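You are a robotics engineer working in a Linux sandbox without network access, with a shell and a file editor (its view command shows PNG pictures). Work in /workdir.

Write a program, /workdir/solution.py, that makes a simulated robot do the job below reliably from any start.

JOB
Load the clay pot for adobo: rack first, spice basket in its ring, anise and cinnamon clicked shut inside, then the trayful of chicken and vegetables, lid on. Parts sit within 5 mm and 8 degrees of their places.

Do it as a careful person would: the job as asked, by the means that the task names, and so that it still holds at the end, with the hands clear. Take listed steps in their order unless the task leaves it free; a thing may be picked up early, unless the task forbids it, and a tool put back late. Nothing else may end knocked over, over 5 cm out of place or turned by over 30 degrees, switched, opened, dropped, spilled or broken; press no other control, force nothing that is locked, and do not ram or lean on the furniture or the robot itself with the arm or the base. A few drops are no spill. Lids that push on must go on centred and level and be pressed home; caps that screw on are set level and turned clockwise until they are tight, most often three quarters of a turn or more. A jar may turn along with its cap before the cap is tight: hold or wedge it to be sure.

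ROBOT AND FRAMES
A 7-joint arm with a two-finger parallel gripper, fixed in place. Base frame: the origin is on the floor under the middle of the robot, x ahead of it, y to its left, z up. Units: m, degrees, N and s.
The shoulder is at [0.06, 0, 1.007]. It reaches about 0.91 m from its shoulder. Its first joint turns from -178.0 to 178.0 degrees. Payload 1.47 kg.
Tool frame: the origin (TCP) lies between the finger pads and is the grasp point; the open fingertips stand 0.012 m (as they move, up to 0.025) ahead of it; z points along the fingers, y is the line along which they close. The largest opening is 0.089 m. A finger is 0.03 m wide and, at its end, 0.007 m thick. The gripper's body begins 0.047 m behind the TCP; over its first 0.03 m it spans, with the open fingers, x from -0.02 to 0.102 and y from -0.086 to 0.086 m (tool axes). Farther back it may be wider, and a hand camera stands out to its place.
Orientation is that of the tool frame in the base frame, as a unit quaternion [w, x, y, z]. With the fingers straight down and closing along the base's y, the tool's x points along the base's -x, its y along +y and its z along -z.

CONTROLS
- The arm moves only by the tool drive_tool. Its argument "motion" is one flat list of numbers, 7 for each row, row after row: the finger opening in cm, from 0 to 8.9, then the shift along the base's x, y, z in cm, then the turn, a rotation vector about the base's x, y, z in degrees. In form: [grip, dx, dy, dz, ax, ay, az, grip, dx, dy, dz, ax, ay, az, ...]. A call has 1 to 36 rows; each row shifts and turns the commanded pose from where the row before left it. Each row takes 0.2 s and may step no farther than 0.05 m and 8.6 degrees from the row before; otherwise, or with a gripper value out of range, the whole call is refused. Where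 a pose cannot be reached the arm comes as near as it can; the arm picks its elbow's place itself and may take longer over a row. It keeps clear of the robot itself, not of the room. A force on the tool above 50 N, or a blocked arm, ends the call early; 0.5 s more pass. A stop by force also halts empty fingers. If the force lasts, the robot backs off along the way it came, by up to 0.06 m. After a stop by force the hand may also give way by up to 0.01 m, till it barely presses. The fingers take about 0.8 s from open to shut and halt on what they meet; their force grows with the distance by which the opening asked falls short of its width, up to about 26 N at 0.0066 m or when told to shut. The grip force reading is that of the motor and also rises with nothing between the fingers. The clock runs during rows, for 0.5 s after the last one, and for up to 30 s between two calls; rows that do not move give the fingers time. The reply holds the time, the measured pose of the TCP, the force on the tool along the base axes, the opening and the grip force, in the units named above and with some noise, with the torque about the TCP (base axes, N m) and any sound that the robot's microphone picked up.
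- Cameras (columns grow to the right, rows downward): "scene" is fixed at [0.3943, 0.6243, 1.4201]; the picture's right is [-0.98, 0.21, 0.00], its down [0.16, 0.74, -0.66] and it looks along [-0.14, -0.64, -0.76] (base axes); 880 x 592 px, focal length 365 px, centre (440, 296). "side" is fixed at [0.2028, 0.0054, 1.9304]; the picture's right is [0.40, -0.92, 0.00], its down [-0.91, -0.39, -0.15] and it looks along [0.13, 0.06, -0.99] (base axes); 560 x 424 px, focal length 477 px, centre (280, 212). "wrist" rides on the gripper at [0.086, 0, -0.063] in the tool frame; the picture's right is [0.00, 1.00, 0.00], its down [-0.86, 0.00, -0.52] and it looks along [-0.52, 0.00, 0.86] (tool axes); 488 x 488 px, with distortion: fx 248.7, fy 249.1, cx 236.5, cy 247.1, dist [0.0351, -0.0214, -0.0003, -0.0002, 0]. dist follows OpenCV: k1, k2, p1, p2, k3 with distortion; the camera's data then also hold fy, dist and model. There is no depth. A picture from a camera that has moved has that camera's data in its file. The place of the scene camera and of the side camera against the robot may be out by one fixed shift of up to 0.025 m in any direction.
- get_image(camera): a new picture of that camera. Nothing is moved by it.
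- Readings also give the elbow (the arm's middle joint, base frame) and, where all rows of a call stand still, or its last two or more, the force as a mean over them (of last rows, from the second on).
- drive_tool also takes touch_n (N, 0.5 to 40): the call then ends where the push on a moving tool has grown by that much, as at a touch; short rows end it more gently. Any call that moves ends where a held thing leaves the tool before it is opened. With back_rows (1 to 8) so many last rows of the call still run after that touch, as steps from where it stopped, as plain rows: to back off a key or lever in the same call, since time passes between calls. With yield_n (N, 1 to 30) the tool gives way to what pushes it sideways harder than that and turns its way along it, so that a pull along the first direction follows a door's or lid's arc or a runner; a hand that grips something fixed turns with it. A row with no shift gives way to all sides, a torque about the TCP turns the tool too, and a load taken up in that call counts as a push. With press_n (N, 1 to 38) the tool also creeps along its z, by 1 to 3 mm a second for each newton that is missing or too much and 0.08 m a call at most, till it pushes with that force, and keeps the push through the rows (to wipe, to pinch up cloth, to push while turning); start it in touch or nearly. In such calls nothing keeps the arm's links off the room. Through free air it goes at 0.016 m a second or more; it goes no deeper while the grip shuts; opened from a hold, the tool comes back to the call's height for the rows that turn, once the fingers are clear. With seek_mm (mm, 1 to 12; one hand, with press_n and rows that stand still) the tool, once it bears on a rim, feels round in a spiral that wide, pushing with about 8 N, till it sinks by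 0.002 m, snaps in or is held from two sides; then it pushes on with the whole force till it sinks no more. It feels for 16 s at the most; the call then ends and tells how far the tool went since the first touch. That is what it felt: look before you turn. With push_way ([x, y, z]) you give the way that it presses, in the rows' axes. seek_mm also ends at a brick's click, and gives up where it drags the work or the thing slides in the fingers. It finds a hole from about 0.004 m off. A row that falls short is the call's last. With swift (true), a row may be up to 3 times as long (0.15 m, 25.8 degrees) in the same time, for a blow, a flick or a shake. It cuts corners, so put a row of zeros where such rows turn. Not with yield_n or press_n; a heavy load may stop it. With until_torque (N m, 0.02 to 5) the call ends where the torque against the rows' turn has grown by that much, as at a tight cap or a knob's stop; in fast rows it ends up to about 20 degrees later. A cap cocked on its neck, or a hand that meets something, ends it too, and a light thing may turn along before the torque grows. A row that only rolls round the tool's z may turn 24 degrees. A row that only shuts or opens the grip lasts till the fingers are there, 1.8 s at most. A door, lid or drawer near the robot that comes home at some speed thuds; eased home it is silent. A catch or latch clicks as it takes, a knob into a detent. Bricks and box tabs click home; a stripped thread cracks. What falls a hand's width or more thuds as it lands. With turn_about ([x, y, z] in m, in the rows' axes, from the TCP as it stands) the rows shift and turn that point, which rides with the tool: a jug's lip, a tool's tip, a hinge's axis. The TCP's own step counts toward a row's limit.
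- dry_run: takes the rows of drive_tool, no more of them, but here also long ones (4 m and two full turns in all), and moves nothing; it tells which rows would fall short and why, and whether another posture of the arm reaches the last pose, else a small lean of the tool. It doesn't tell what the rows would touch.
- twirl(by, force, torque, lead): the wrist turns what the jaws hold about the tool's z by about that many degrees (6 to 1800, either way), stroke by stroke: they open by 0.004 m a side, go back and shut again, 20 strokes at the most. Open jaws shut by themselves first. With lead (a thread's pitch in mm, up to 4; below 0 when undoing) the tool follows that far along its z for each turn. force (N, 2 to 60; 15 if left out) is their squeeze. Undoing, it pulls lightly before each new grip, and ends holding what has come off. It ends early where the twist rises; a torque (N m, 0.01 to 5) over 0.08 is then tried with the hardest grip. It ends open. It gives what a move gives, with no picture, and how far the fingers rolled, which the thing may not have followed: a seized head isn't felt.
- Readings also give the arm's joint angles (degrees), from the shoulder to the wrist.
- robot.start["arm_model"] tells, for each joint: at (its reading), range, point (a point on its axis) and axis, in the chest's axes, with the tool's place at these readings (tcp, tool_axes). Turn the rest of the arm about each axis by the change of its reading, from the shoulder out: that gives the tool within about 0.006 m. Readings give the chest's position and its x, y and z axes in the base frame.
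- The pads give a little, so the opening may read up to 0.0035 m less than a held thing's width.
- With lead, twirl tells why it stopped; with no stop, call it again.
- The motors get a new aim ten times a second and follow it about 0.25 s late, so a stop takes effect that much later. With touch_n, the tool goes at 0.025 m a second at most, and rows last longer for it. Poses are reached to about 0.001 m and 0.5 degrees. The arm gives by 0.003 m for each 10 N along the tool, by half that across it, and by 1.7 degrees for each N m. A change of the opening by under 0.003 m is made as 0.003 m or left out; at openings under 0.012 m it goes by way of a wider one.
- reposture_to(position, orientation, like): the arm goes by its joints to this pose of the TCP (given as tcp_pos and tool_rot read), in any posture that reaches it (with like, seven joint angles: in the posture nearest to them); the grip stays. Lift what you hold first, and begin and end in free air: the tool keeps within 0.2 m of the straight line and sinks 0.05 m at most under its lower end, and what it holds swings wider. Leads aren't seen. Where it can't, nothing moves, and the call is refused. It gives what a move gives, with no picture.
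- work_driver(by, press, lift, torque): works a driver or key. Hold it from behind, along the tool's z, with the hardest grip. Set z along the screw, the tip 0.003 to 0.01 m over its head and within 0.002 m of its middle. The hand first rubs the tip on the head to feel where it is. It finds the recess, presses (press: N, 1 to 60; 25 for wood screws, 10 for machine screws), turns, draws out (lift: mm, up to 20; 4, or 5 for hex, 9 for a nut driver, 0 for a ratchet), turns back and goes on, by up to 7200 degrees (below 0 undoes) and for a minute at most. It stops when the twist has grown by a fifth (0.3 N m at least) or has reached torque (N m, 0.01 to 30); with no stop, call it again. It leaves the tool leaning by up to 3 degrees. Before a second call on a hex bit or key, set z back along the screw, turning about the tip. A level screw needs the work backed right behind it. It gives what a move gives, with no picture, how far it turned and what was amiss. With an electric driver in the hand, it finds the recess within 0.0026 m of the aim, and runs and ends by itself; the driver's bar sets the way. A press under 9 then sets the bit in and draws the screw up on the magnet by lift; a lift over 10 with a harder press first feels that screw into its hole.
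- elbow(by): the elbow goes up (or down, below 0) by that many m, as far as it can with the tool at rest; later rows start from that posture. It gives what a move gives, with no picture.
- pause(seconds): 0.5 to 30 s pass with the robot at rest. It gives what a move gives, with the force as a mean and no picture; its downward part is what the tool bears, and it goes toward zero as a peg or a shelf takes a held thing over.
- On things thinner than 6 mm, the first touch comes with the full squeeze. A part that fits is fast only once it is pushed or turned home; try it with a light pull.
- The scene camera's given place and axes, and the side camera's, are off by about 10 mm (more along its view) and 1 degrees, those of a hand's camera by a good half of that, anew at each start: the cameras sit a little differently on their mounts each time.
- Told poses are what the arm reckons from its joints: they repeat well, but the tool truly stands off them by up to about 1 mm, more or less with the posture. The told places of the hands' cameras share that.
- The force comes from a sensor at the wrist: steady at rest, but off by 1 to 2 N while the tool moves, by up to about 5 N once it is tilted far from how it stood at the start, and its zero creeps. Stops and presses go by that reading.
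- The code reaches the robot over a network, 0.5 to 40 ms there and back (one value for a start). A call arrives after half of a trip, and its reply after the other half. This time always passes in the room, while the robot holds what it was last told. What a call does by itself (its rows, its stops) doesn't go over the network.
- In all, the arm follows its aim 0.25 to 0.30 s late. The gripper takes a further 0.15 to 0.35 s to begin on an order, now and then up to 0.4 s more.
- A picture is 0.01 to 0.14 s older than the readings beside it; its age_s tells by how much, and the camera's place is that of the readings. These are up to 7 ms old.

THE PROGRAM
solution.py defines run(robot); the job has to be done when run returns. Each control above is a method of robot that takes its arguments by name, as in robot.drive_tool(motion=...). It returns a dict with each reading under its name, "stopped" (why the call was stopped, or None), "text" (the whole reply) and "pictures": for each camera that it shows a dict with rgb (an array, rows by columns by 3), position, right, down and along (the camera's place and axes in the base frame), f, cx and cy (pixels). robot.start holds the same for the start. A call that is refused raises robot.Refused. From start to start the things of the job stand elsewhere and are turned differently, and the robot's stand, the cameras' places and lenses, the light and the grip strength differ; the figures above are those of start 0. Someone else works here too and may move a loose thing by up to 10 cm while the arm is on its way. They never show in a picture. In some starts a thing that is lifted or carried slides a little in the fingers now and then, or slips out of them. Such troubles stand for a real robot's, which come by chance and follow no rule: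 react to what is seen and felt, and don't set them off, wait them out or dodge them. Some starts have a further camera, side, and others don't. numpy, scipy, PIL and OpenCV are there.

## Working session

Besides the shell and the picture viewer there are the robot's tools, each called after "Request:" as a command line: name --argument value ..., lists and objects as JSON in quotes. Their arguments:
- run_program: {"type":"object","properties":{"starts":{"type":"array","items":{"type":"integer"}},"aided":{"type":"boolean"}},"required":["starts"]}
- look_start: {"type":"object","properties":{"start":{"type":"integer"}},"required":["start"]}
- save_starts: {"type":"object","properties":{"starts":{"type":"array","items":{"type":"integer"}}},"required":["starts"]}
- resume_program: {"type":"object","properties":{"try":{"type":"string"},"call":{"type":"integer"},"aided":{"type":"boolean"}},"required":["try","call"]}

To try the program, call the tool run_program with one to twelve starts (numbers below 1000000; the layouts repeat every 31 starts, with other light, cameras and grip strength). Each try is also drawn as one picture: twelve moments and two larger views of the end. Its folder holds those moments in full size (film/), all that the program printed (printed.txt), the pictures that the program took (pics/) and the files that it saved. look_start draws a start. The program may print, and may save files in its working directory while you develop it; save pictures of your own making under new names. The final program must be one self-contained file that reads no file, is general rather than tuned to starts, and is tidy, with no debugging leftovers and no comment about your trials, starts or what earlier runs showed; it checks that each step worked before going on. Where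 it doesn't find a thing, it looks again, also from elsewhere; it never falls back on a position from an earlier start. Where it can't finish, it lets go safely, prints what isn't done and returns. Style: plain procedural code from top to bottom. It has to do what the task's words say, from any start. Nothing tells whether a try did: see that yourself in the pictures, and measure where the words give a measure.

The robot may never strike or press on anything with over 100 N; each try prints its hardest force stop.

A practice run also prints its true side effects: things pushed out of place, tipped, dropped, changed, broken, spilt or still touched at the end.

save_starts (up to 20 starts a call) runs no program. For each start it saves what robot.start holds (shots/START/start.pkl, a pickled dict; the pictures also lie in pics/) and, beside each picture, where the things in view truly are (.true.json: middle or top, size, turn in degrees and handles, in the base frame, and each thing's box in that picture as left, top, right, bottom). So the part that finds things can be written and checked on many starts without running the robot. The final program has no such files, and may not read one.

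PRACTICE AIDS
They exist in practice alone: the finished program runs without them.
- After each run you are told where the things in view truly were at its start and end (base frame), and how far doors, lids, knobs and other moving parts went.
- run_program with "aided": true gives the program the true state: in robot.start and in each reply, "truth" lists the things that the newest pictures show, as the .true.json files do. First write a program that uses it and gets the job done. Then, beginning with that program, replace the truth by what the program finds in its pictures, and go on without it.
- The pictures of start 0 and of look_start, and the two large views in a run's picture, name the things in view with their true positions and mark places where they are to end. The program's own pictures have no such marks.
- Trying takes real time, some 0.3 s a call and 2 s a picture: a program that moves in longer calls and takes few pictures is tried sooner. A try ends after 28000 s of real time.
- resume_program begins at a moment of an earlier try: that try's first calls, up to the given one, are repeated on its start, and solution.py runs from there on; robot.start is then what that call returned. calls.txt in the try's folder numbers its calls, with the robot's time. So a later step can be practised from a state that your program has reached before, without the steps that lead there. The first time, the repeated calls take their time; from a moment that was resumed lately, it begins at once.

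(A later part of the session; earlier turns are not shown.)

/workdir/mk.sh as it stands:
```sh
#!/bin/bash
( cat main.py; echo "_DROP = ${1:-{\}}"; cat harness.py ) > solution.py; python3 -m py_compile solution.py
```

Request:
run_program --starts '[50,51,52,53,54,55,56,57,58,59,60,61]'

```text
start 50: the program ran to its end; ended at 631 s after 370 calls; force stops 0; side effects: none; picture: runs/022_start50/film.png
truly, at the start (base frame, m): clay pot middle [0.459, 0.058, 0.781], turned -92.0 degrees; braising rack middle [0.692, -0.345, 0.753], turned 90.0 degrees; spice basket middle [0.685, 0.365, 0.763], turned 95.0 degrees; clay pot lid middle [0.453, -0.256, 0.767], turned 87.0 degrees; large star anise middle [0.633, 0.524, 0.748], turned -75.0 degrees; thick cinnamon quill middle [0.707, 0.528, 0.749], turned 94.0 degrees; plump drumstick middle [0.43, 0.294, 0.762], turned -36.0 degrees; plump drumstick middle [0.434, 0.367, 0.762], turned -29.0 degrees; large shiitake cap middle [0.395, 0.433, 0.755], turned -90.0 degrees; large shiitake cap middle [0.416, 0.498, 0.755], turned -20.0 degrees; small garlic head middle [0.468, 0.433, 0.763], turned -90.0 degrees; ginger chunk middle [0.534, 0.333, 0.753], turned -61.0 degrees; red onion half middle [0.516, 0.488, 0.756], turned -60.0 degrees; spice basket lid middle [0.677, 0.454, 0.755], turned 95.0 degrees; leaflet middle [0.697, 0.065, 0.873], turned -90.0 degrees
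truly, at the end (base frame, m): clay pot middle [0.459, 0.058, 0.781], turned -92.0 degrees; braising rack middle [0.459, 0.058, 0.761], turned 87.0 degrees; spice basket middle [0.459, 0.059, 0.774], turned 94.0 degrees; clay pot lid middle [0.46, 0.059, 0.839], turned 89.0 degrees; large star anise middle [0.461, 0.06, 0.763], turned -59.0 degrees; thick cinnamon quill middle [0.459, 0.059, 0.773], turned -41.0 degrees; plump drumstick middle [0.518, 0.066, 0.774], turned 147.0 degrees; plump drumstick middle [0.399, 0.071, 0.773], turned -133.0 degrees; large shiitake cap middle [0.423, 0.001, 0.766], turned -32.0 degrees; large shiitake cap middle [0.505, 0.004, 0.766], turned -4.0 degrees; small garlic head middle [0.46, -0.01, 0.775], turned -87.0 degrees; ginger chunk middle [0.48, 0.126, 0.764], turned 0.0 degrees; red onion half middle [0.434, 0.123, 0.767], turned -41.0 degrees; spice basket lid middle [0.459, 0.059, 0.798], turned 97.0 degrees; leaflet middle [0.697, 0.065, 0.873], turned -90.0 degrees; yellow tray middle [0.456, 0.393, 0.747], turned -90.0 degrees

start 51: the program ran to its end; ended at 688 s after 396 calls; force stops 0; side effects: none; picture: runs/022_start51/film.png
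truly, at the start (base frame, m): clay pot middle [0.456, 0.079, 0.781], turned -93.0 degrees; braising rack middle [0.692, -0.316, 0.753], turned 86.0 degrees; spice basket middle [0.688, 0.343, 0.763], turned 91.0 degrees; clay pot lid middle [0.441, -0.246, 0.767], turned 89.0 degrees; large star anise middle [0.647, 0.505, 0.748], turned -79.0 degrees; thick cinnamon quill middle [0.721, 0.504, 0.749], turned 90.0 degrees; plump drumstick middle [0.427, 0.305, 0.762], turned -35.0 degrees; plump drumstick middle [0.43, 0.378, 0.762], turned -28.0 degrees; large shiitake cap middle [0.388, 0.443, 0.755], turned -88.0 degrees; large shiitake cap middle [0.407, 0.509, 0.755], turned -18.0 degrees; small garlic head middle [0.461, 0.446, 0.763], turned -88.0 degrees; ginger chunk middle [0.531, 0.348, 0.753], turned -59.0 degrees; red onion half middle [0.508, 0.502, 0.756], turned -58.0 degrees; spice basket lid middle [0.686, 0.433, 0.755], turned 91.0 degrees; leaflet middle [0.697, 0.065, 0.873], turned -90.0 degrees
truly, at the end (base frame, m): clay pot middle [0.457, 0.079, 0.781], turned -93.0 degrees; braising rack middle [0.459, 0.08, 0.761], turned 84.0 degrees; spice basket middle [0.458, 0.08, 0.774], turned 98.0 degrees; clay pot lid middle [0.458, 0.08, 0.839], turned 93.0 degrees; large star anise middle [0.457, 0.08, 0.763], turned -53.0 degrees; thick cinnamon quill middle [0.457, 0.083, 0.773], turned -60.0 degrees; plump drumstick middle [0.398, 0.091, 0.773], turned -128.0 degrees; plump drumstick middle [0.517, 0.086, 0.773], turned 64.0 degrees; large shiitake cap middle [0.504, 0.025, 0.766], turned -36.0 degrees; large shiitake cap middle [0.42, 0.021, 0.766], turned -1.0 degrees; small garlic head middle [0.462, 0.008, 0.774], turned -80.0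 degrees; ginger chunk middle [0.475, 0.149, 0.764], turned 9.0 degrees; red onion half middle [0.432, 0.142, 0.767], turned -39.0 degrees; spice basket lid middle [0.458, 0.08, 0.798], turned 81.0 degrees; leaflet middle [0.697, 0.065, 0.873], turned -90.0 degrees; yellow tray middle [0.451, 0.405, 0.747], turned -88.0 degrees

start 52: the program ran to its end; ended at 627 s after 371 calls; force stops 0; side effects: none; picture: runs/022_start52/film.png
truly, at the start (base frame, m): clay pot middle [0.465, 0.015, 0.781], turned -90.0 degrees; braising rack middle [0.686, -0.421, 0.753], turned 90.0 degrees; spice basket middle [0.686, 0.312, 0.763], turned 91.0 degrees; clay pot lid middle [0.441, -0.305, 0.767], turned 89.0 degrees; large star anise middle [0.646, 0.474, 0.748], turned -79.0 degrees; thick cinnamon quill middle [0.72, 0.473, 0.749], turned 89.0 degrees; plump drumstick middle [0.429, 0.251, 0.762], turned -38.0 degrees; plump drumstick middle [0.436, 0.324, 0.762], turned -31.0 degrees; large shiitake cap middle [0.398, 0.391, 0.755], turned -92.0 degrees; large shiitake cap middle [0.422, 0.456, 0.755], turned -22.0 degrees; small garlic head middle [0.472, 0.389, 0.763], turned -92.0 degrees; ginger chunk middle [0.535, 0.287, 0.753], turned -63.0 degrees; red onion half middle [0.522, 0.442, 0.756], turned -62.0 degrees; spice basket lid middle [0.685, 0.402, 0.755], turned 91.0 degrees; yellow tray middle [0.459, 0.349, 0.747], turned -92.0 degrees
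truly, at the end (base frame, m): clay pot middle [0.465, 0.015, 0.781], turned -90.0 degrees; braising rack middle [0.466, 0.016, 0.761], turned 86.0 degrees; spice basket middle [0.465, 0.016, 0.774], turned 87.0 degrees; clay pot lid middle [0.466, 0.016, 0.839], turned 89.0 degrees; large star anise middle [0.464, 0.016, 0.763], turned -78.0 degrees; thick cinnamon quill middle [0.467, 0.019, 0.773], turned -100.0 degrees; plump drumstick middle [0.523, 0.022, 0.773], turned 67.0 degrees; plump drumstick middle [0.405, 0.029, 0.773], turned -133.0 degrees; large shiitake cap middle [0.427, -0.044, 0.766], turned -36.0 degrees; large shiitake cap middle [0.512, -0.038, 0.766], turned -9.0 degrees; small garlic head middle [0.472, -0.056, 0.774], turned -78.0 degrees; ginger chunk middle [0.485, 0.081, 0.764], turned 3.0 degrees; red onion half middle [0.44, 0.08, 0.767], turned -36.0 degrees; spice basket lid middle [0.465, 0.016, 0.798], turned 90.0 degrees; leaflet middle [0.697, 0.015, 0.873], turned -90.0 degrees; yellow tray middle [0.459, 0.349, 0.747], turned -92.0 degrees

start 53: the program ran to its end; ended at 637 s after 370 calls; force stops 0; side effects: none; picture: runs/022_start53/film.png
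truly, at the start (base frame, m): clay pot middle [0.457, 0.03, 0.781], turned -90.0 degrees; braising rack middle [0.692, -0.395, 0.753], turned 90.0 degrees; spice basket middle [0.669, 0.299, 0.763], turned 88.0 degrees; clay pot lid middle [0.446, -0.373, 0.767], turned -87.0 degrees; large star anise middle [0.636, 0.463, 0.748], turned -82.0 degrees; thick cinnamon quill middle [0.71, 0.459, 0.749], turned 87.0 degrees; plump drumstick middle [0.415, 0.268, 0.762], turned -34.0 degrees; plump drumstick middle [0.416, 0.341, 0.762], turned -27.0 degrees; large shiitake cap middle [0.373, 0.406, 0.755], turned -87.0 degrees; large shiitake cap middle [0.392, 0.472, 0.755], turned -17.0 degrees; small garlic head middle [0.447, 0.409, 0.763], turned -87.0 degrees; ginger chunk middle [0.517, 0.313, 0.753], turned -58.0 degrees; red onion half middle [0.492, 0.466, 0.756], turned -57.0 degrees; spice basket lid middle [0.672, 0.389, 0.755], turned 88.0 degrees; leaflet middle [0.697, 0.015, 0.873], turned -90.0 degrees; yellow tray middle [0.437, 0.368, 0.747], turned -87.0 degrees
truly, at the end (base frame, m): clay pot middle [0.456, 0.03, 0.781], turned -91.0 degrees; braising rack middle [0.458, 0.03, 0.761], turned 86.0 degrees; spice basket middle [0.457, 0.03, 0.774], turned 86.0 degrees; clay pot lid middle [0.455, 0.029, 0.839], turned -86.0 degrees; large star anise middle [0.458, 0.031, 0.763], turned -70.0 degrees; thick cinnamon quill middle [0.456, 0.03, 0.773], turned 50.0 degrees; plump drumstick middle [0.399, 0.041, 0.773], turned -128.0 degrees; plump drumstick middle [0.516, 0.039, 0.773], turned 62.0 degrees; large shiitake cap middle [0.42, -0.028, 0.766], turned -35.0 degrees; large shiitake cap middle [0.501, -0.024, 0.766], turned 5.0 degrees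; small garlic head middle [0.464, -0.042, 0.774], turned -74.0 degrees; ginger chunk middle [0.477, 0.098, 0.764], turned 4.0 degrees; red onion half middle [0.433, 0.094, 0.767], turned -32.0 degrees; spice basket lid middle [0.457, 0.03, 0.798], turned 90.0 degrees; leaflet middle [0.697, 0.015, 0.873], turned -90.0 degrees; yellow tray middle [0.437, 0.368, 0.747], turned -87.0 degrees

start 54: the program ran to its end; ended at 745 s after 433 calls; force stops 0; side effects: none; picture: runs/022_start54/film.png
truly, at the start (base frame, m): clay pot middle [0.458, 0.059, 0.781], turned -89.0 degrees; braising rack middle [0.694, -0.314, 0.753], turned 88.0 degrees; spice basket middle [0.7, 0.339, 0.763], turned 89.0 degrees; clay pot lid middle [0.437, -0.261, 0.767], turned -83.0 degrees; large star anise middle [0.664, 0.503, 0.748], turned -81.0 degrees; thick cinnamon quill middle [0.738, 0.5, 0.749], turned 88.0 degrees; plump drumstick middle [0.422, 0.305, 0.762], turned -37.0 degrees; plump drumstick middle [0.427, 0.378, 0.762], turned -30.0 degrees; large shiitake cap middle [0.388, 0.444, 0.755], turned -90.0 degrees; large shiitake cap middle [0.41, 0.51, 0.755], turned -20.0 degrees; small garlic head middle [0.461, 0.444, 0.763], turned -90.0 degrees; ginger chunk middle [0.527, 0.344, 0.753], turned -61.0 degrees; red onion half middle [0.51, 0.499, 0.756], turned -60.0 degrees; spice basket lid middle [0.701, 0.429, 0.755], turned 89.0 degrees; leaflet middle [0.697, 0.065, 0.873], turned -90.0 degrees; yellow tray middle [0.449, 0.404, 0.747], turned -90.0 degrees
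truly, at the end (base frame, m): clay pot middle [0.458, 0.059, 0.781], turned -89.0 degrees; braising rack middle [0.459, 0.059, 0.761], turned 92.0 degrees; spice basket middle [0.458, 0.059, 0.774], turned 87.0 degrees; clay pot lid middle [0.459, 0.06, 0.839], turned -80.0 degrees; large star anise middle [0.46, 0.058, 0.763], turned -78.0 degrees; thick cinnamon quill middle [0.459, 0.061, 0.773], turned -67.0 degrees; plump drumstick middle [0.515, 0.066, 0.773], turned 68.0 degrees; plump drumstick middle [0.398, 0.07, 0.773], turned -132.0 degrees; large shiitake cap middle [0.503, 0.006, 0.766], turned -43.0 degrees; large shiitake cap middle [0.421, 0.0, 0.766], turned -6.0 degrees; small garlic head middle [0.464, -0.012, 0.774], turned -71.0 degrees; ginger chunk middle [0.48, 0.13, 0.764], turned -2.0 degrees; red onion half middle [0.436, 0.132, 0.767], turned -32.0 degrees; spice basket lid middle [0.458, 0.059, 0.798], turned 90.0 degrees; leaflet middle [0.697, 0.065, 0.873], turned -90.0 degrees; yellow tray middle [0.449, 0.404, 0.747], turned -90.0 degrees

start 55: the program ran to its end; ended at 631 s after 369 calls; force stops 0; side effects: none; picture: runs/022_start55/film.png
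truly, at the start (base frame, m): clay pot middle [0.417, 0.225, 0.781], turned -46.0 degrees; braising rack middle [0.849, 0.103, 0.753], turned 137.0 degrees; spice basket middle [0.384, 0.59, 0.763], turned 136.0 degrees; clay pot lid middle [0.624, -0.041, 0.767], turned 145.0 degrees; large star anise middle [0.24, 0.676, 0.748], turned -34.0 degrees; thick cinnamon quill middle [0.293, 0.728, 0.749], turned 135.0 degrees; plump drumstick middle [0.222, 0.36, 0.762], turned 7.0 degrees; plump drumstick middle [0.175, 0.416, 0.762], turned 14.0 degrees; large shiitake cap middle [0.101, 0.436, 0.755], turned -46.0 degrees; large shiitake cap middle [0.071, 0.498, 0.755], turned 24.0 degrees; small garlic head middle [0.154, 0.487, 0.763], turned -46.0 degrees; ginger chunk middle [0.271, 0.461, 0.753], turned -17.0 degrees; red onion half middle [0.151, 0.56, 0.756], turned -16.0 degrees; spice basket lid middle [0.319, 0.652, 0.755], turned 136.0 degrees; yellow tray middle [0.173, 0.45, 0.747], turned -46.0 degrees; leaflet middle [0.588, 0.397, 0.873], turned -45.0 degrees
truly, at the end (base frame, m): clay pot middle [0.417, 0.225, 0.781], turned -46.0 degrees; braising rack middle [0.418, 0.224, 0.761], turned 122.0 degrees; clay pot lid middle [0.417, 0.225, 0.839], turned 141.0 degrees; large star anise middle [0.417, 0.225, 0.763], turned -26.0 degrees; thick cinnamon quill middle [0.415, 0.223, 0.773], turned 13.0 degrees; plump drumstick middle [0.453, 0.271, 0.773], turned 114.0 degrees; plump drumstick middle [0.365, 0.192, 0.773], turned -88.0 degrees; large shiitake cap middle [0.431, 0.158, 0.766], turned 1.0 degrees; large shiitake cap middle [0.487, 0.221, 0.766], turned 43.0 degrees; small garlic head middle [0.472, 0.178, 0.774], turned -33.0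 degrees; red onion half middle [0.355, 0.253, 0.767], turned 14.0 degrees; spice basket lid middle [0.418, 0.223, 0.798], turned 141.0 degrees; leaflet middle [0.588, 0.397, 0.873], turned -45.0 degrees; yellow tray middle [0.173, 0.45, 0.747], turned -46.0 degrees

start 56: the program ran to its end; ended at 626 s after 369 calls; force stops 0; side effects: none; picture: runs/022_start56/film.png
truly, at the start (base frame, m): clay pot middle [0.389, 0.269, 0.781], turned -45.0 degrees; braising rack middle [0.842, 0.135, 0.753], turned 132.0 degrees; spice basket middle [0.331, 0.617, 0.763], turned 127.0 degrees; clay pot lid middle [0.609, 0.019, 0.767], turned 134.0 degrees; large star anise middle [0.202, 0.723, 0.748], turned -43.0 degrees; thick cinnamon quill middle [0.262, 0.766, 0.749], turned 126.0 degrees; plump drumstick middle [0.195, 0.415, 0.762], turned 8.0 degrees; plump drumstick middle [0.148, 0.47, 0.762], turned 15.0 degrees; large shiitake cap middle [0.073, 0.49, 0.755], turned -46.0 degrees; large shiitake cap middle [0.044, 0.552, 0.755], turned 24.0 degrees; small garlic head middle [0.126, 0.541, 0.763], turned -46.0 degrees; ginger chunk middle [0.243, 0.516, 0.753], turned -17.0 degrees; red onion half middle [0.123, 0.614, 0.756], turned -16.0 degrees; spice basket lid middle [0.276, 0.688, 0.755], turned 127.0 degrees; yellow tray middle [0.146, 0.504, 0.747], turned -46.0 degrees
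truly, at the end (base frame, m): clay pot middle [0.389, 0.269, 0.781], turned -45.0 degrees; braising rack middle [0.389, 0.27, 0.761], turned 121.0 degrees; spice basket middle [0.388, 0.27, 0.774], turned 131.0 degrees; clay pot lid middle [0.389, 0.27, 0.839], turned 130.0 degrees; large star anise middle [0.388, 0.271, 0.763], turned -29.0 degrees; thick cinnamon quill middle [0.387, 0.271, 0.773], turned 76.0 degrees; plump drumstick middle [0.425, 0.315, 0.773], turned 114.0 degrees; plump drumstick middle [0.338, 0.236, 0.773], turned -90.0 degrees; large shiitake cap middle [0.402, 0.202, 0.766], turned 15.0 degrees; large shiitake cap middle [0.459, 0.264, 0.766], turned 49.0 degrees; small garlic head middle [0.444, 0.226, 0.774], turned -24.0 degrees; ginger chunk middle [0.359, 0.332, 0.764], turned -128.0 degrees; red onion half middle [0.326, 0.299, 0.767], turned 17.0 degrees; spice basket lid middle [0.388, 0.27, 0.798], turned 125.0 degrees; leaflet middle [0.553, 0.433, 0.873], turned -45.0 degrees; yellow tray middle [0.146, 0.504, 0.747], turned -46.0 degrees

start 57: the program ran to its end; ended at 80 s after 54 calls; force stops 0; side effects: none; picture: runs/022_start57/film.png
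truly, at the start (base frame, m): clay pot middle [0.402, 0.054, 0.781], turned -92.0 degrees; braising rack middle [0.646, -0.365, 0.753], turned 92.0 degrees; spice basket middle [0.632, 0.339, 0.763], turned 92.0 degrees; clay pot lid middle [0.4, -0.36, 0.767], turned -3.0 degrees; large star anise middle [0.588, 0.5, 0.748], turned -78.0 degrees; thick cinnamon quill middle [0.662, 0.501, 0.749], turned 91.0 degrees; plump drumstick middle [0.386, 0.344, 0.762], turned -32.0 degrees; plump drumstick middle [0.385, 0.417, 0.762], turned -25.0 degrees; large shiitake cap middle [0.34, 0.48, 0.755], turned -85.0 degrees; large shiitake cap middle [0.356, 0.547, 0.755], turned -15.0 degrees; small garlic head middle [0.413, 0.486, 0.763], turned -85.0 degrees; ginger chunk middle [0.487, 0.392, 0.753], turned -56.0 degrees; red onion half middle [0.457, 0.545, 0.756], turned -55.0 degrees; spice basket lid middle [0.629, 0.429, 0.755], turned 92.0 degrees; yellow tray middle [0.404, 0.445, 0.747], turned -85.0 degrees
truly, at the end (base frame, m): clay pot middle [0.402, 0.054, 0.781], turned -92.0 degrees; braising rack middle [0.646, -0.365, 0.753], turned 92.0 degrees; spice basket middle [0.632, 0.339, 0.763], turned 92.0 degrees; clay pot lid middle [0.4, -0.36, 0.767], turned -3.0 degrees; large star anise middle [0.588, 0.5, 0.748], turned -78.0 degrees; thick cinnamon quill middle [0.662, 0.501, 0.749], turned 91.0 degrees; plump drumstick middle [0.386, 0.344, 0.762], turned -32.0 degrees; plump drumstick middle [0.385, 0.417, 0.762], turned -25.0 degrees; large shiitake cap middle [0.34, 0.48, 0.755], turned -85.0 degrees; large shiitake cap middle [0.356, 0.547, 0.755], turned -15.0 degrees; small garlic head middle [0.413, 0.486, 0.763], turned -85.0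 degrees; ginger chunk middle [0.487, 0.392, 0.753], turned -56.0 degrees; red onion half middle [0.457, 0.545, 0.756], turned -55.0 degrees; spice basket lid middle [0.629, 0.429, 0.755], turned 92.0 degrees; leaflet middle [0.647, 0.065, 0.873], turned -90.0 degrees
Stopped: the pot and its card were not found. Not done: rack, basket, anise, cinnamon, basket lid, drumstick, drumstick, shiitake, shiitake, onion, ginger, garlic, pot lid

start 58: the program ran to its end; ended at 681 s after 395 calls; force stops 0; side effects: none; picture: runs/022_start58/film.png
truly, at the start (base frame, m): clay pot middle [0.415, 0.065, 0.781], turned -90.0 degrees; braising rack middle [0.643, -0.348, 0.753], turned 92.0 degrees; spice basket middle [0.633, 0.369, 0.763], turned 91.0 degrees; clay pot lid middle [0.395, -0.263, 0.767], turned 89.0 degrees; large star anise middle [0.592, 0.531, 0.748], turned -79.0 degrees; thick cinnamon quill middle [0.666, 0.531, 0.749], turned 90.0 degrees; plump drumstick middle [0.375, 0.334, 0.762], turned -32.0 degrees; plump drumstick middle [0.374, 0.407, 0.762], turned -25.0 degrees; large shiitake cap middle [0.329, 0.469, 0.755], turned -85.0 degrees; large shiitake cap middle [0.345, 0.536, 0.755], turned -15.0 degrees; small garlic head middle [0.402, 0.475, 0.763], turned -85.0 degrees; ginger chunk middle [0.476, 0.382, 0.753], turned -56.0 degrees; red onion half middle [0.445, 0.534, 0.756], turned -55.0 degrees; spice basket lid middle [0.632, 0.459, 0.755], turned 91.0 degrees; leaflet middle [0.647, 0.065, 0.873], turned -90.0 degrees
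truly, at the end (base frame, m): clay pot middle [0.415, 0.065, 0.781], turned -90.0 degrees; braising rack middle [0.414, 0.066, 0.761], turned 90.0 degrees; spice basket middle [0.413, 0.065, 0.774], turned 91.0 degrees; clay pot lid middle [0.416, 0.066, 0.839], turned 87.0 degrees; large star anise middle [0.412, 0.065, 0.763], turned -95.0 degrees; thick cinnamon quill middle [0.415, 0.067, 0.773], turned 96.0 degrees; plump drumstick middle [0.356, 0.079, 0.773], turned -129.0 degrees; plump drumstick middle [0.474, 0.072, 0.773], turned 63.0 degrees; large shiitake cap middle [0.46, 0.011, 0.766], turned -34.0 degrees; large shiitake cap middle [0.375, 0.009, 0.766], turned -16.0 degrees; small garlic head middle [0.415, 0.0, 0.774], turned -75.0 degrees; ginger chunk middle [0.434, 0.134, 0.764], turned 22.0 degrees; red onion half middle [0.389, 0.129, 0.767], turned -39.0 degrees; spice basket lid middle [0.413, 0.065, 0.798], turned 90.0 degrees; leaflet middle [0.647, 0.065, 0.873], turned -90.0 degrees; yellow tray middle [0.393, 0.434, 0.747], turned -85.0 degrees

start 59: the program ran to its end; ended at 817 s after 490 calls; force stops 0; side effects: none; picture: runs/022_start59/film.png
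truly, at the start (base frame, m): clay pot middle [0.354, 0.304, 0.781], turned -45.0 degrees; braising rack middle [0.804, 0.175, 0.753], turned 135.0 degrees; spice basket middle [0.293, 0.663, 0.763], turned 130.0 degrees; clay pot lid middle [0.606, 0.032, 0.767], turned -42.0 degrees; large star anise middle [0.159, 0.763, 0.748], turned -40.0 degrees; thick cinnamon quill middle [0.217, 0.809, 0.749], turned 128.0 degrees; plump drumstick middle [0.176, 0.441, 0.762], turned 8.0 degrees; plump drumstick middle [0.128, 0.496, 0.762], turned 15.0 degrees; large shiitake cap middle [0.053, 0.515, 0.755], turned -45.0 degrees; large shiitake cap middle [0.023, 0.577, 0.755], turned 25.0 degrees; small garlic head middle [0.106, 0.567, 0.763], turned -45.0 degrees; ginger chunk middle [0.223, 0.543, 0.753], turned -16.0 degrees; red onion half middle [0.101, 0.64, 0.756], turned -15.0 degrees; spice basket lid middle [0.235, 0.732, 0.755], turned 130.0 degrees; yellow tray middle [0.125, 0.53, 0.747], turned -45.0 degrees
truly, at the end (base frame, m): clay pot middle [0.354, 0.304, 0.781], turned -45.0 degrees; braising rack middle [0.353, 0.306, 0.761], turned 139.0 degrees; spice basket middle [0.354, 0.305, 0.774], turned 129.0 degrees; clay pot lid middle [0.354, 0.305, 0.839], turned -39.0 degrees; large star anise middle [0.357, 0.304, 0.763], turned -24.0 degrees; thick cinnamon quill middle [0.356, 0.303, 0.773], turned 84.0 degrees; plump drumstick middle [0.39, 0.351, 0.773], turned 114.0 degrees; plump drumstick middle [0.302, 0.269, 0.774], turned -9.0 degrees; large shiitake cap middle [0.426, 0.299, 0.766], turned 13.0 degrees; large shiitake cap middle [0.366, 0.231, 0.766], turned 49.0 degrees; small garlic head middle [0.408, 0.259, 0.774], turned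 -27.0 degrees; ginger chunk middle [0.317, 0.367, 0.764], turned 8.0 degrees; red onion half middle [0.212, 0.432, 0.76], turned 72.0 degrees; spice basket lid middle [0.354, 0.305, 0.798], turned 128.0 degrees; leaflet middle [0.517, 0.468, 0.873], turned -45.0 degrees; yellow tray middle [0.125, 0.53, 0.747], turned -45.0 degrees
The onion left the hand over its place and shows nowhere else, so it is taken to be in.

start 60: the program ran to its end; ended at 625 s after 371 calls; force stops 0; side effects: none; picture: runs/022_start60/film.png
truly, at the start (base frame, m): clay pot middle [0.407, 0.028, 0.781], turned -92.0 degrees; braising rack middle [0.642, -0.395, 0.753], turned 90.0 degrees; spice basket middle [0.621, 0.306, 0.763], turned 83.0 degrees; clay pot lid middle [0.41, -0.312, 0.767], turned 89.0 degrees; large star anise middle [0.604, 0.473, 0.748], turned -87.0 degrees; thick cinnamon quill middle [0.677, 0.462, 0.749], turned 81.0 degrees; plump drumstick middle [0.359, 0.276, 0.762], turned -39.0 degrees; plump drumstick middle [0.367, 0.348, 0.762], turned -32.0 degrees; large shiitake cap middle [0.33, 0.416, 0.755], turned -92.0 degrees; large shiitake cap middle [0.354, 0.48, 0.755], turned -22.0 degrees; small garlic head middle [0.403, 0.413, 0.763], turned -92.0 degrees; ginger chunk middle [0.465, 0.31, 0.753], turned -63.0 degrees; red onion half middle [0.454, 0.466, 0.756], turned -62.0 degrees; spice basket lid middle [0.632, 0.396, 0.755], turned 83.0 degrees; leaflet middle [0.647, 0.015, 0.873], turned -90.0 degrees; leaflet middle [0.579, -0.15, 1.583], turned -90.0 degrees
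truly, at the end (base frame, m): clay pot middle [0.407, 0.028, 0.781], turned -92.0 degrees; braising rack middle [0.406, 0.029, 0.761], turned 89.0 degrees; spice basket middle [0.406, 0.029, 0.774], turned 79.0 degrees; clay pot lid middle [0.408, 0.028, 0.839], turned 85.0 degrees; large star anise middle [0.407, 0.031, 0.763], turned -73.0 degrees; plump drumstick middle [0.466, 0.036, 0.774], turned 147.0 degrees; plump drumstick middle [0.345, 0.041, 0.774], turned -54.0 degrees; large shiitake cap middle [0.368, -0.028, 0.766], turned -46.0 degrees; large shiitake cap middle [0.453, -0.023, 0.766], turned -4.0 degrees; small garlic head middle [0.41, -0.039, 0.774], turned -90.0 degrees; ginger chunk middle [0.427, 0.093, 0.764], turned 5.0 degrees; red onion half middle [0.382, 0.092, 0.767], turned -48.0 degrees; spice basket lid middle [0.406, 0.029, 0.798], turned 84.0 degrees; leaflet middle [0.647, 0.015, 0.873], turned -90.0 degrees; yellow tray middle [0.389, 0.373, 0.747], turned -92.0 degrees

start 61: the program ran to its end; ended at 651 s after 393 calls; force stops 0; side effects: none; picture: runs/022_start61/film.png
truly, at the start (base frame, m): clay pot middle [0.46, 0.269, 0.781], turned -45.0 degrees; braising rack middle [0.91, 0.139, 0.753], turned 135.0 degrees; spice basket middle [0.388, 0.623, 0.763], turned 138.0 degrees; clay pot lid middle [0.673, 0.042, 0.767], turned 136.0 degrees; large star anise middle [0.242, 0.705, 0.748], turned -32.0 degrees; thick cinnamon quill middle [0.294, 0.758, 0.749], turned 136.0 degrees; plump drumstick middle [0.25, 0.413, 0.762], turned 11.0 degrees; plump drumstick middle [0.2, 0.465, 0.762], turned 18.0 degrees; large shiitake cap middle [0.124, 0.48, 0.755], turned -42.0 degrees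; large shiitake cap middle [0.09, 0.54, 0.755], turned 28.0 degrees; small garlic head middle [0.173, 0.535, 0.763], turned -42.0 degrees; ginger chunk middle [0.292, 0.517, 0.753], turned -13.0 degrees; red onion half middle [0.165, 0.607, 0.756], turned -12.0 degrees; spice basket lid middle [0.322, 0.683, 0.755], turned 138.0 degrees; yellow tray middle [0.195, 0.499, 0.747], turned -42.0 degrees; leaflet middle [0.617, 0.443, 0.873], turned -45.0 degrees
truly, at the end (base frame, m): clay pot middle [0.46, 0.269, 0.781], turned -45.0 degrees; braising rack middle [0.46, 0.269, 0.761], turned 120.0 degrees; spice basket middle [0.46, 0.268, 0.774], turned 140.0 degrees; clay pot lid middle [0.458, 0.269, 0.839], turned 136.0 degrees; large star anise middle [0.458, 0.268, 0.763], turned -24.0 degrees; thick cinnamon quill middle [0.458, 0.268, 0.773], turned -36.0 degrees; plump drumstick middle [0.411, 0.234, 0.773], turned -85.0 degrees; plump drumstick middle [0.497, 0.316, 0.773], turned 107.0 degrees; large shiitake cap middle [0.474, 0.201, 0.766], turned 11.0 degrees; large shiitake cap middle [0.531, 0.261, 0.766], turned 49.0 degrees; small garlic head middle [0.51, 0.22, 0.774], turned -21.0 degrees; ginger chunk middle [0.428, 0.331, 0.764], turned -117.0 degrees; red onion half middle [0.397, 0.296, 0.767], turned 18.0 degrees; spice basket lid middle [0.46, 0.268, 0.798], turned 147.0 degrees; leaflet middle [0.617, 0.443, 0.873], turned -45.0 degrees; yellow tray middle [0.195, 0.499, 0.747], turned -42.0 degrees
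```

```bash
cd /workdir && ls runs/022_start57 runs/022_start57/pics | head -50; cat nl.py sh.py; ls runs/022_start59/pics | wc -l; head -5 runs/022_start59/calls.txt | cut -c1-300
```

```text
runs/022_start57:
calls.txt
film
film.png
pics
printed.txt
solution.py

runs/022_start57/pics:
000_scene.json
000_scene.png
000_side.json
000_side.png
000_wrist.json
000_wrist.png
007_wrist.json
007_wrist.png
011_wrist.json
011_wrist.png
015_wrist.json
015_wrist.png
018_wrist.json
018_wrist.png
022_wrist.json
022_wrist.png
026_wrist.json
026_wrist.png
029_wrist.json
029_wrist.png
033_wrist.json
033_wrist.png
037_wrist.json
037_wrist.png
040_wrist.json
040_wrist.png
044_wrist.json
044_wrist.png
048_wrist.json
048_wrist.png
052_wrist.json
052_wrist.png
056_wrist.json
056_wrist.png
060_wrist.json
060_wrist.png
064_wrist.json
064_wrist.png
067_wrist.json
067_wrist.png
import pickle, numpy as np, cv2, sys
from types import SimpleNamespace as Record
import main as M
def load(d):
    L = pickle.load(open(f"runs/{d}/log.pkl","rb"))
    views=[]
    for e in L["views"]:
        v=Record(**e); v.rgb=cv2.imdecode(e["rgb"],1); views.append(v)
    for k,v in L["now"].items(): setattr(M.now,k,v)
    M.now.lost=M.defaultdict(list); M.now.fallen=set()
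    M.now.robot=Record(start=L["start"])
    return views
def things(v):
    M.now.things=[Record(**t) for t in v.things]
def sheet(ims, cols, scale=1, names=None, out="v/m.png"):
    ims=[cv2.resize(np.ascontiguousarray(i),None,fx=scale,fy=scale,interpolation=cv2.INTER_AREA if scale<1 else cv2.INTER_CUBIC) for i in ims]
    h=max(i.shape[0] for i in ims); w=max(i.shape[1] for i in ims)
    rows=-(-len(ims)//cols); S=np.zeros((rows*h,cols*w,3),np.uint8)
    for k,i in enumerate(ims):
        i=np.ascontiguousarray(i)
        if names: cv2.putText(i,str(names[k]),(4,14),0,0.45,(255,0,0),1)
        S[k//cols*h:k//cols*h+i.shape[0],k%cols*w:k%cols*w+i.shape[1]]=i
    cv2.imwrite(out,S[...,::-1])
NAMES = {"rack": "braising rack", "basket": "spice basket", "anise": "large star anise", "cinnamon": "thick cinnamon quill", "basket lid": "spice basket lid",
      "drumstick": "plump drumstick", "shiitake": "large shiitake cap", "onion": "red onion half", "ginger": "ginger chunk", "garlic": "small garlic head", "pot lid": "clay pot lid", "pot": "clay pot", "spice tray": "white tray", "food tray": "yellow tray"}
K=np.array([1e3]*3+[1]*3)
def true_mount(V, verbose=True):
    from scipy.optimize import least_squares
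    keep=M.now.mount.copy()
    for it in range(2):
        obs=[]
        for v in V:
            if v.held: continue
            for kind in ("pot","rack","basket","basket lid","pot lid"):
                for t in v.truth or []:
                    if t["name"]!=NAMES[kind] or t["tilt"]: continue
                    c=np.array(t["centre"]); lev=t["foot_top_z"][0]-M.TABLE
                    uv=M.project(v,c,M.now.mount)
                    if not (60<uv[0]<430 and 50<uv[1]<400): continue
                    f=M.match(v,kind,c,0.015,lev,0.0005 if M.extent(kind)<.06 else 0.001)
                    if f.score<0.72: continue
                    h=np.mean([x[1] for x in M.CIRCLES[kind]])+lev
                    obs.append((v,kind,M.at_level(c,h),M.project(v,M.at_level(f.at,h),M.now.mount)))
        def res(m): return np.concatenate([(M.project(v,p,m)-uv)*np.linalg.norm(p-v.position)/250*1000 for v,k,p,uv in obs])
        s=least_squares(lambda m:np.r_[res(m),0.1*m/([.006]*3+[.8]*3)],M.now.mount,x_scale=[.006]*3+[.8]*3,loss='soft_l1'); M.now.mount=s.x
    if verbose:
        for o,r in zip(obs,res(s.x).reshape(-1,2)): print(o[0].n,o[1],r.round(1),end='; ')
        print()
    print('true',(s.x*K).round(2),'rms mm %.2f'%res(s.x).std(),len(obs),'used',(keep*K).round(2),'rms %.2f'%np.sqrt((res(keep)**2).mean()))
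    M.now.mount=keep
    return s.x,res
from nl import *
# usage: sh.py cols scale run:n,n run:n ...
ims=[];names=[]
for a in sys.argv[3:]:
    r,ns=a.split(':'); V=load(r)
    for n in ns.split(','):
        v=V[int(n)]; ims.append(v.rgb); names.append(f"{r[4:]} {v.n} {v.tag.split()[0] if v.tag else ''}")
sheet(ims,int(sys.argv[1]),float(sys.argv[2]),names)
198
1 2.0 s drive_tool
2 4.2 s reposture_to
3 5.4 s drive_tool
4 7.8 s reposture_to
5 9.8 s drive_tool
```

View /workdir/runs/022_start57/film.png

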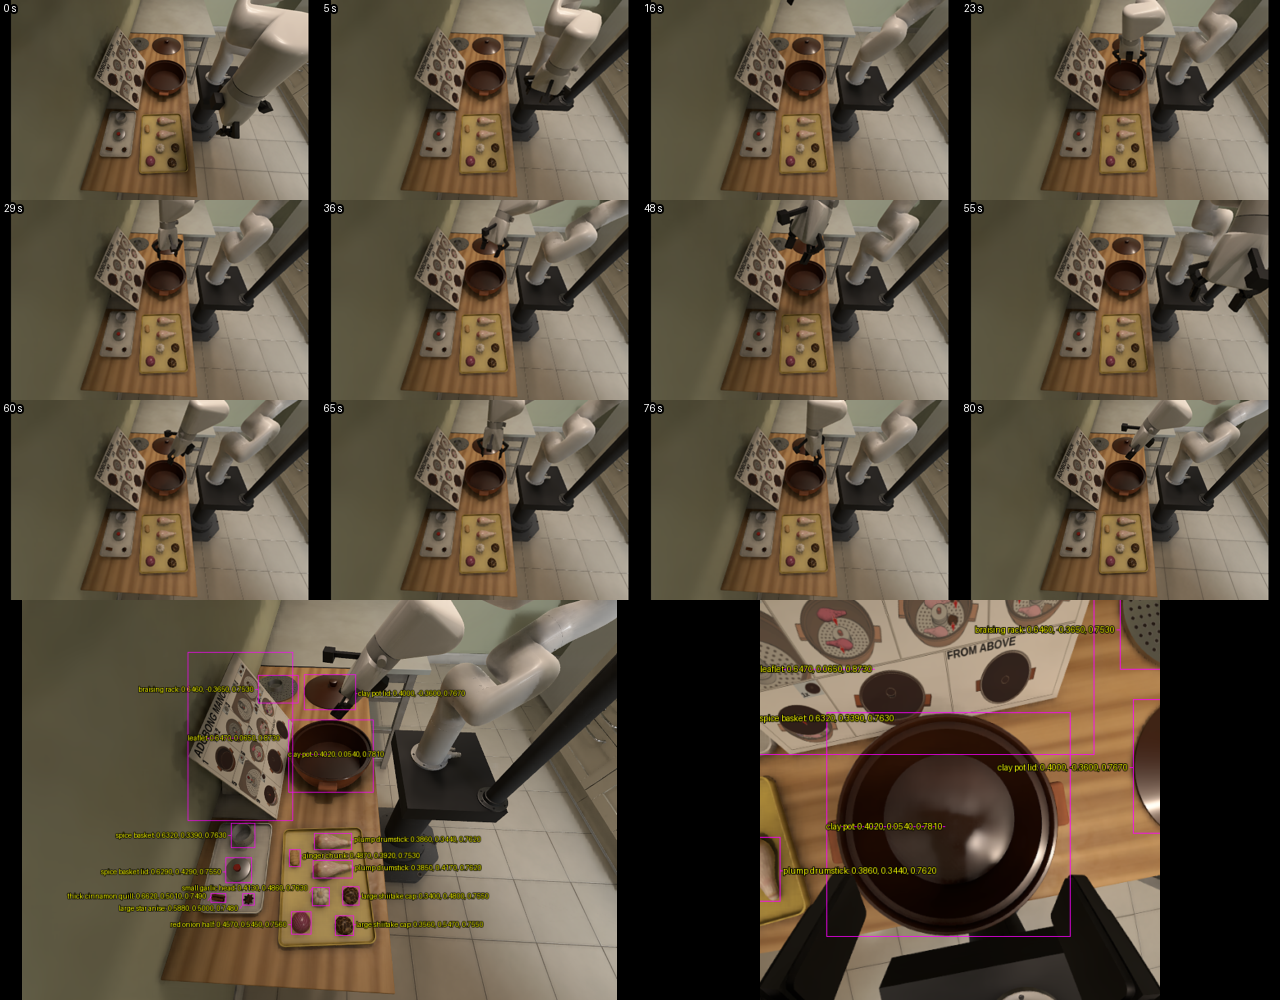

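```bash
cd /workdir && cp main.py main_v5.py && ./mk.sh '{}'
```

```text
(no output)
```

Request:
run_program --starts '[57,59]' --aided true

```text
start 57: the program ran to its end; ended at 674 s after 430 calls; force stops 0; side effects: none; picture: runs/023_start57/film.png
truly, at the start (base frame, m): clay pot middle [0.402, 0.054, 0.781], turned -92.0 degrees; braising rack middle [0.646, -0.365, 0.753], turned 92.0 degrees; spice basket middle [0.632, 0.339, 0.763], turned 92.0 degrees; clay pot lid middle [0.4, -0.36, 0.767], turned -3.0 degrees; large star anise middle [0.588, 0.5, 0.748], turned -78.0 degrees; thick cinnamon quill middle [0.662, 0.501, 0.749], turned 91.0 degrees; plump drumstick middle [0.386, 0.344, 0.762], turned -32.0 degrees; plump drumstick middle [0.385, 0.417, 0.762], turned -25.0 degrees; large shiitake cap middle [0.34, 0.48, 0.755], turned -85.0 degrees; large shiitake cap middle [0.356, 0.547, 0.755], turned -15.0 degrees; small garlic head middle [0.413, 0.486, 0.763], turned -85.0 degrees; ginger chunk middle [0.487, 0.392, 0.753], turned -56.0 degrees; red onion half middle [0.457, 0.545, 0.756], turned -55.0 degrees; spice basket lid middle [0.629, 0.429, 0.755], turned 92.0 degrees; yellow tray middle [0.404, 0.445, 0.747], turned -85.0 degrees
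truly, at the end (base frame, m): clay pot middle [0.4, 0.071, 0.781], turned -90.0 degrees; braising rack middle [0.385, -0.267, 0.781], turned 89.0 degrees; spice basket middle [0.632, 0.339, 0.763], turned 92.0 degrees; clay pot lid middle [0.4, -0.36, 0.767], turned -3.0 degrees; large star anise middle [0.588, 0.5, 0.748], turned -78.0 degrees; thick cinnamon quill middle [0.662, 0.501, 0.749], turned 91.0 degrees; plump drumstick middle [0.386, 0.344, 0.762], turned -32.0 degrees; plump drumstick middle [0.385, 0.417, 0.762], turned -25.0 degrees; large shiitake cap middle [0.34, 0.48, 0.755], turned -85.0 degrees; large shiitake cap middle [0.356, 0.547, 0.755], turned -15.0 degrees; small garlic head middle [0.413, 0.486, 0.763], turned -85.0 degrees; ginger chunk middle [0.487, 0.392, 0.753], turned -56.0 degrees; red onion half middle [0.457, 0.545, 0.756], turned -55.0 degrees; spice basket lid middle [0.629, 0.429, 0.755], turned 92.0 degrees; white tray middle [0.629, 0.415, 0.747], turned -88.0 degrees; yellow tray middle [0.404, 0.445, 0.747], turned -85.0 degrees
Stopped: the rack was not found. Not done: rack, basket, anise, cinnamon, basket lid, drumstick, drumstick, shiitake, shiitake, onion, ginger, garlic, pot lid

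start 59: the program ran to its end; ended at 629 s after 370 calls; force stops 0; side effects: none; picture: runs/023_start59/film.png
truly, at the start (base frame, m): clay pot middle [0.354, 0.304, 0.781], turned -45.0 degrees; braising rack middle [0.804, 0.175, 0.753], turned 135.0 degrees; spice basket middle [0.293, 0.663, 0.763], turned 130.0 degrees; clay pot lid middle [0.606, 0.032, 0.767], turned -42.0 degrees; large star anise middle [0.159, 0.763, 0.748], turned -40.0 degrees; thick cinnamon quill middle [0.217, 0.809, 0.749], turned 128.0 degrees; plump drumstick middle [0.176, 0.441, 0.762], turned 8.0 degrees; plump drumstick middle [0.128, 0.496, 0.762], turned 15.0 degrees; large shiitake cap middle [0.053, 0.515, 0.755], turned -45.0 degrees; large shiitake cap middle [0.023, 0.577, 0.755], turned 25.0 degrees; small garlic head middle [0.106, 0.567, 0.763], turned -45.0 degrees; ginger chunk middle [0.223, 0.543, 0.753], turned -16.0 degrees; red onion half middle [0.101, 0.64, 0.756], turned -15.0 degrees; spice basket lid middle [0.235, 0.732, 0.755], turned 130.0 degrees; yellow tray middle [0.125, 0.53, 0.747], turned -45.0 degrees
truly, at the end (base frame, m): clay pot middle [0.354, 0.304, 0.781], turned -45.0 degrees; braising rack middle [0.355, 0.307, 0.761], turned 137.0 degrees; spice basket middle [0.355, 0.306, 0.774], turned 129.0 degrees; clay pot lid middle [0.354, 0.305, 0.839], turned -40.0 degrees; large star anise middle [0.355, 0.306, 0.763], turned -17.0 degrees; thick cinnamon quill middle [0.354, 0.301, 0.773], turned 28.0 degrees; plump drumstick middle [0.391, 0.35, 0.773], turned 115.0 degrees; plump drumstick middle [0.304, 0.272, 0.773], turned -86.0 degrees; large shiitake cap middle [0.427, 0.3, 0.766], turned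 3.0 degrees; large shiitake cap middle [0.367, 0.234, 0.766], turned 50.0 degrees; small garlic head middle [0.41, 0.26, 0.774], turned -29.0 degrees; ginger chunk middle [0.319, 0.37, 0.764], turned 48.0 degrees; red onion half middle [0.292, 0.336, 0.767], turned 11.0 degrees; spice basket lid middle [0.355, 0.306, 0.798], turned 128.0 degrees; leaflet middle [0.517, 0.468, 0.873], turned -45.0 degrees; yellow tray middle [0.125, 0.53, 0.747], turned -45.0 degrees
```

```bash
cd /workdir && cut -c1-175 runs/023_start57/notes.txt | grep -v "^ *move.*\] [0-9.]* $" | head -90
```

```text
find view0 0.5 <pot [0.4062 0.0695] s0.46> err [ 4.2 15.5] dz 0 tilt 0
find view1 0.5 <pot [0.3932 0.0465] s0.72> err [-8.8 -7.5] dz 0 tilt 0
find view2 0.5 <pot [0.388  0.0558] s0.64> err [-14.    1.8] dz 0 tilt 0
mount [ -0.9   2.6 -28.2  -0.2  -0.3  -6.3] False err [-8.8 -7.5] dz 0 tilt 0
find view0 0.5 <pot [0.4416 0.0777] s0.34> err [39.6 23.7] dz 0 tilt 0
find view1 0.5 <pot [0.3817 0.0337] s0.59> err [-20.3 -20.3] dz 0 tilt 0
find view2 0.5 <pot [0.3922 0.0258] s0.42> err [ -9.8 -28.2] dz 0 tilt 0
find view8 0.5 <pot [ 0.1284 -0.3414] s0.23> err [-273.6 -395.4] dz 0 tilt 0
find view9 0.5 <pot [0.3685 0.0293] s0.60> err [-33.5 -24.7] dz 0 tilt 0
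find view10 0.5 <pot [0.4169 0.0358] s0.53> err [ 14.9 -18.2] dz 0 tilt 0
find view11 0.5 <pot [0.667  0.3946] s0.33> err [265.  340.6] dz 0 tilt 0
mount [11.4  1.4  9.9 -0.5 -2.8 10.7] True err [-14.   -9.2] dz 0 tilt 0
card True [0.5309 0.0472] 350.5 [180.35287 156.17694 129.93472] [([0.647, 0.065, 0.873], -90.0)]
find view0 0.5 <spice tray [0.6078 0.354 ] 81 s0.88> 
find view1 0.5 <spice tray [0.6731 0.4069] 81 s0.59> 
find view2 0.5 <spice tray [ 0.9197 -0.0149] 78 s0.48> 
find view8 0.5 <spice tray [ 0.5972 -0.6914] 79 s0.45> 
find view9 0.5 <spice tray [0.8443 0.2453] 77 s0.37> 
find view10 0.5 <spice tray [0.6366 0.3796] 81 s0.83> 
find view11 0.5 <spice tray [0.5887 0.3241] 81 s0.62> 
find view0 0.5 <food tray [0.3979 0.4266] 84 s0.52> 
find view1 0.5 <food tray [0.4542 0.4718] 84 s0.62> 
find view2 0.5 <food tray [ 0.157  -0.0683] 79 s0.03> 
find view8 0.5 <food tray [ 0.2858 -0.0783] 135 s0.02> 
find view9 0.5 <food tray [0.477  0.3204] 83 s0.14> 
find view10 0.5 <food tray [0.424  0.4549] 84 s0.54> 
find view11 0.5 <food tray [0.3808 0.3942] 84 s0.54> 
find view0 0.5 <rack [0.5982 0.3708] s0.43> err [-47.8 735.8] dz 4 tilt 0
find view1 0.5 <rack [0.3705 0.0898] s0.53> err [-275.5  454.8] dz 8 tilt 0
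find view2 0.5 <rack [ 0.6046 -0.376 ] s0.70> err [-41.4 -11. ] dz 0 tilt 0
find view8 0.5 <rack [ 0.6368 -0.3968] s0.59> err [ -9.2 -31.8] dz 0 tilt 0
find view9 0.5 <rack [ 0.5712 -0.3626] s0.64> err [-74.8   2.4] dz 0 tilt 0
find view10 0.5 <rack [0.6308 0.3877] s0.41> err [-15.2 752.7] dz 4 tilt 0
find view11 0.5 <rack [0.5739 0.3489] s0.52> err [-72.1 713.9] dz 4 tilt 0
find view0 0.5 <pot lid [0.3359 0.059 ] s0.53> err [-64.1 419. ] dz 8 tilt 0
find view1 0.5 <pot lid [0.3849 0.0871] s0.78> err [-15.1 447.1] dz 73 tilt 0
find view2 0.5 <pot lid [ 0.3647 -0.3227] s0.97> err [-35.3  37.3] dz 0 tilt 0
find view8 0.5 <pot lid [ 0.394  -0.3417] s0.98> err [-6.  18.3] dz 0 tilt 0
find view9 0.5 <pot lid [ 0.3323 -0.3086] s0.85> err [-67.7  51.4] dz 0 tilt 0
find view10 0.5 <pot lid [0.353  0.0716] s0.78> err [-47.  431.6] dz 73 tilt 0
find view11 0.5 <pot lid [0.3957 0.408 ] s0.40> err [ -4.3 768. ] dz 4 tilt 0
TAKE_STOCK <spice tray [0.6078 0.354 ] 81 s0.88>
 find view17 0.12 <spice tray [0.6399 0.3933] 81 s0.77> err [ 10.9 -21.7] dz 0 tilt 0
 find view17 0.16 <basket lid [0.6403 0.4087] s0.85> err [ 11.3 -20.3] dz 0 tilt 0
 find view17 0.16 <basket [0.6273 0.3187] s0.77> err [ -4.7 -20.3] dz 0 tilt 0
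 find view17 0.16 <cinnamon [0.6878 0.4733] 161 s0.66> err [ 25.8 -27.7] dz 0 tilt 90
 find view17 0.16 <anise [0.614  0.4879] s0.47> err [ 26.  -12.1] dz 0 tilt 0
TAKE_STOCK <food tray [0.4542 0.4718] 84 s0.62>
 find view18 0.12 <food tray [0.4052 0.4378] 84 s0.53> err [ 1.2 -7.2] dz 0 tilt 0
 find view18 0.16 <drumstick [0.3754 0.4143] -4 s0.60> err [-9.6 -2.7] dz 6 tilt 86
 find view18 0.16 <drumstick [0.3575 0.3405] 345 s0.49> err [-28.5  -3.5] dz 6 tilt 86
 find view18 0.16 <onion [0.4721 0.5261] s0.83> err [ 15.1 -18.9] dz 0 tilt 0
 find view18 0.16 <shiitake [0.3432 0.486 ] s0.67> err [3.2 6. ] dz 0 tilt 0
 find view18 0.16 <shiitake [0.3737 0.549 ] s0.66> err [17.7  2. ] dz 0 tilt 0
 find view18 0.16 <garlic [0.4167 0.4778] s0.69> err [ 3.7 -8.2] dz 0 tilt 0
 find view18 0.11 <ginger [0.4732 0.3688] 88 s0.58> err [-13.8 -23.2] dz 0 tilt 90
LOAD <rack [ 0.6046 -0.376 ]>
 APPROACH <rack [ 0.6046 -0.376 ]> () 0.008
  => plan_grasp <rack [ 0.6046 -0.376 ]> () ([ 0.6017 -0.3758  0.7746],-4.621,39)
  find view19 0.015 <rack [ 0.6365 -0.3649] s0.60> err [-9.5  0.1] dz 0 tilt 0
 => approach False
 APPROACH <rack [ 0.6365 -0.3649]> () 0.012
  => plan_grasp <rack [ 0.6365 -0.3649]> () ([ 0.6334 -0.3648  0.7742],-2.333,48)
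  find view20 0.015 <rack [ 0.6365 -0.3533] s0.61> err [-9.5 11.7] dz 0 tilt 0
  find view21 0.015 <rack [ 0.6349 -0.357 ] s0.58> err [-11.1   8. ] dz 0 tilt 0
 => approach True
 => close_on <rack [ 0.6349 -0.357 ]> True
 PUT_IN <rack [ 0.6349 -0.357 ]>
  => plan_release <rack [ 0.6349 -0.357 ]> (-42.23,0.008)
  MOVED braising rack [0.646, -0.365, 0.753] [0.394, -0.089, 0.856]
  view22 HELD off [13. -3. -0.] tilt 0
  spot [0.388  0.0448] err [-14.   -9.2] dz 0 tilt 0
  in_hand True [-19.8  -5.5  27. ] err [-6.8 10. ] dz 2 tilt 0
  view23 HELD off [11.  3. -3.] tilt 0
  spot [0.388  0.0448] err [-14.   -9.2] dz 0 tilt 0
  in_hand True [-19.7  -6.1  25.7] err [-6.7 10.7] dz 4 tilt 0
  SEAT <rack [ 0.6349 -0.357 ]> [0.388  0.0448] 0.008
   move [0.3796 0.0443 0.7738] -42.23 48 {'step': 0.002, 'touch_n': 4} off [ -0.6 -99.8  84.3] F [0.1, -0.2, 0.2] w 0.0636 [ -53  -39   69  161  176   -1 -123] 161.7 STOPPED
  => seat False foot 0.0863
  view24 HELD off [11.  6. -4.] tilt 0
  spot [0.388  0.0448] err [-14.   -9.2] dz 0 tilt 0
  in_hand True [-18.8  -5.4  26.6] err [-3.8 10.8] dz 4 tilt 0
  move [0.379  0.0456 0.8018] -42.23 48 {'touch_n': 5} off [ -0.3 -63.   55.5] F [0.3, 0.2, -2.1] w 0.0636 [ -60  -45   89  151  176  -15 -100] 166.4 STOPPED
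  PUT_BACK
   move [ 0.6312 -0.3572  0.7598] -2.333 48 {'step': 0.003, 'touch_n': 3} off [ 0.3  0.4 15.7] F [0.0, -0.5, -1.7] w 0.0636 [-169  -63  120  104  124   60 -108] 177.0 STOPPED
 => put_in False
 find view25 0.12 <pot [0.3961 0.0365] s0.69> err [ -5.9 -17.5] dz 0 tilt 0
 find view26 0.19 <rack [ 0.6316 -0.3634] s1.07> err [-17.4  -5.4] dz 0 tilt 0
 APPROACH <rack [ 0.6316 -0.3634]> () 0.016
  => plan_grasp <rack [ 0.6316 -0.3634]> () ([ 0.6285 -0.3633  0.7742],-2.447,48)
```

```bash
cd /workdir && python3 sh.py 4 0.62 023_start57:0,1,2,3,4,5,6,7
```

```text
(no output)
```

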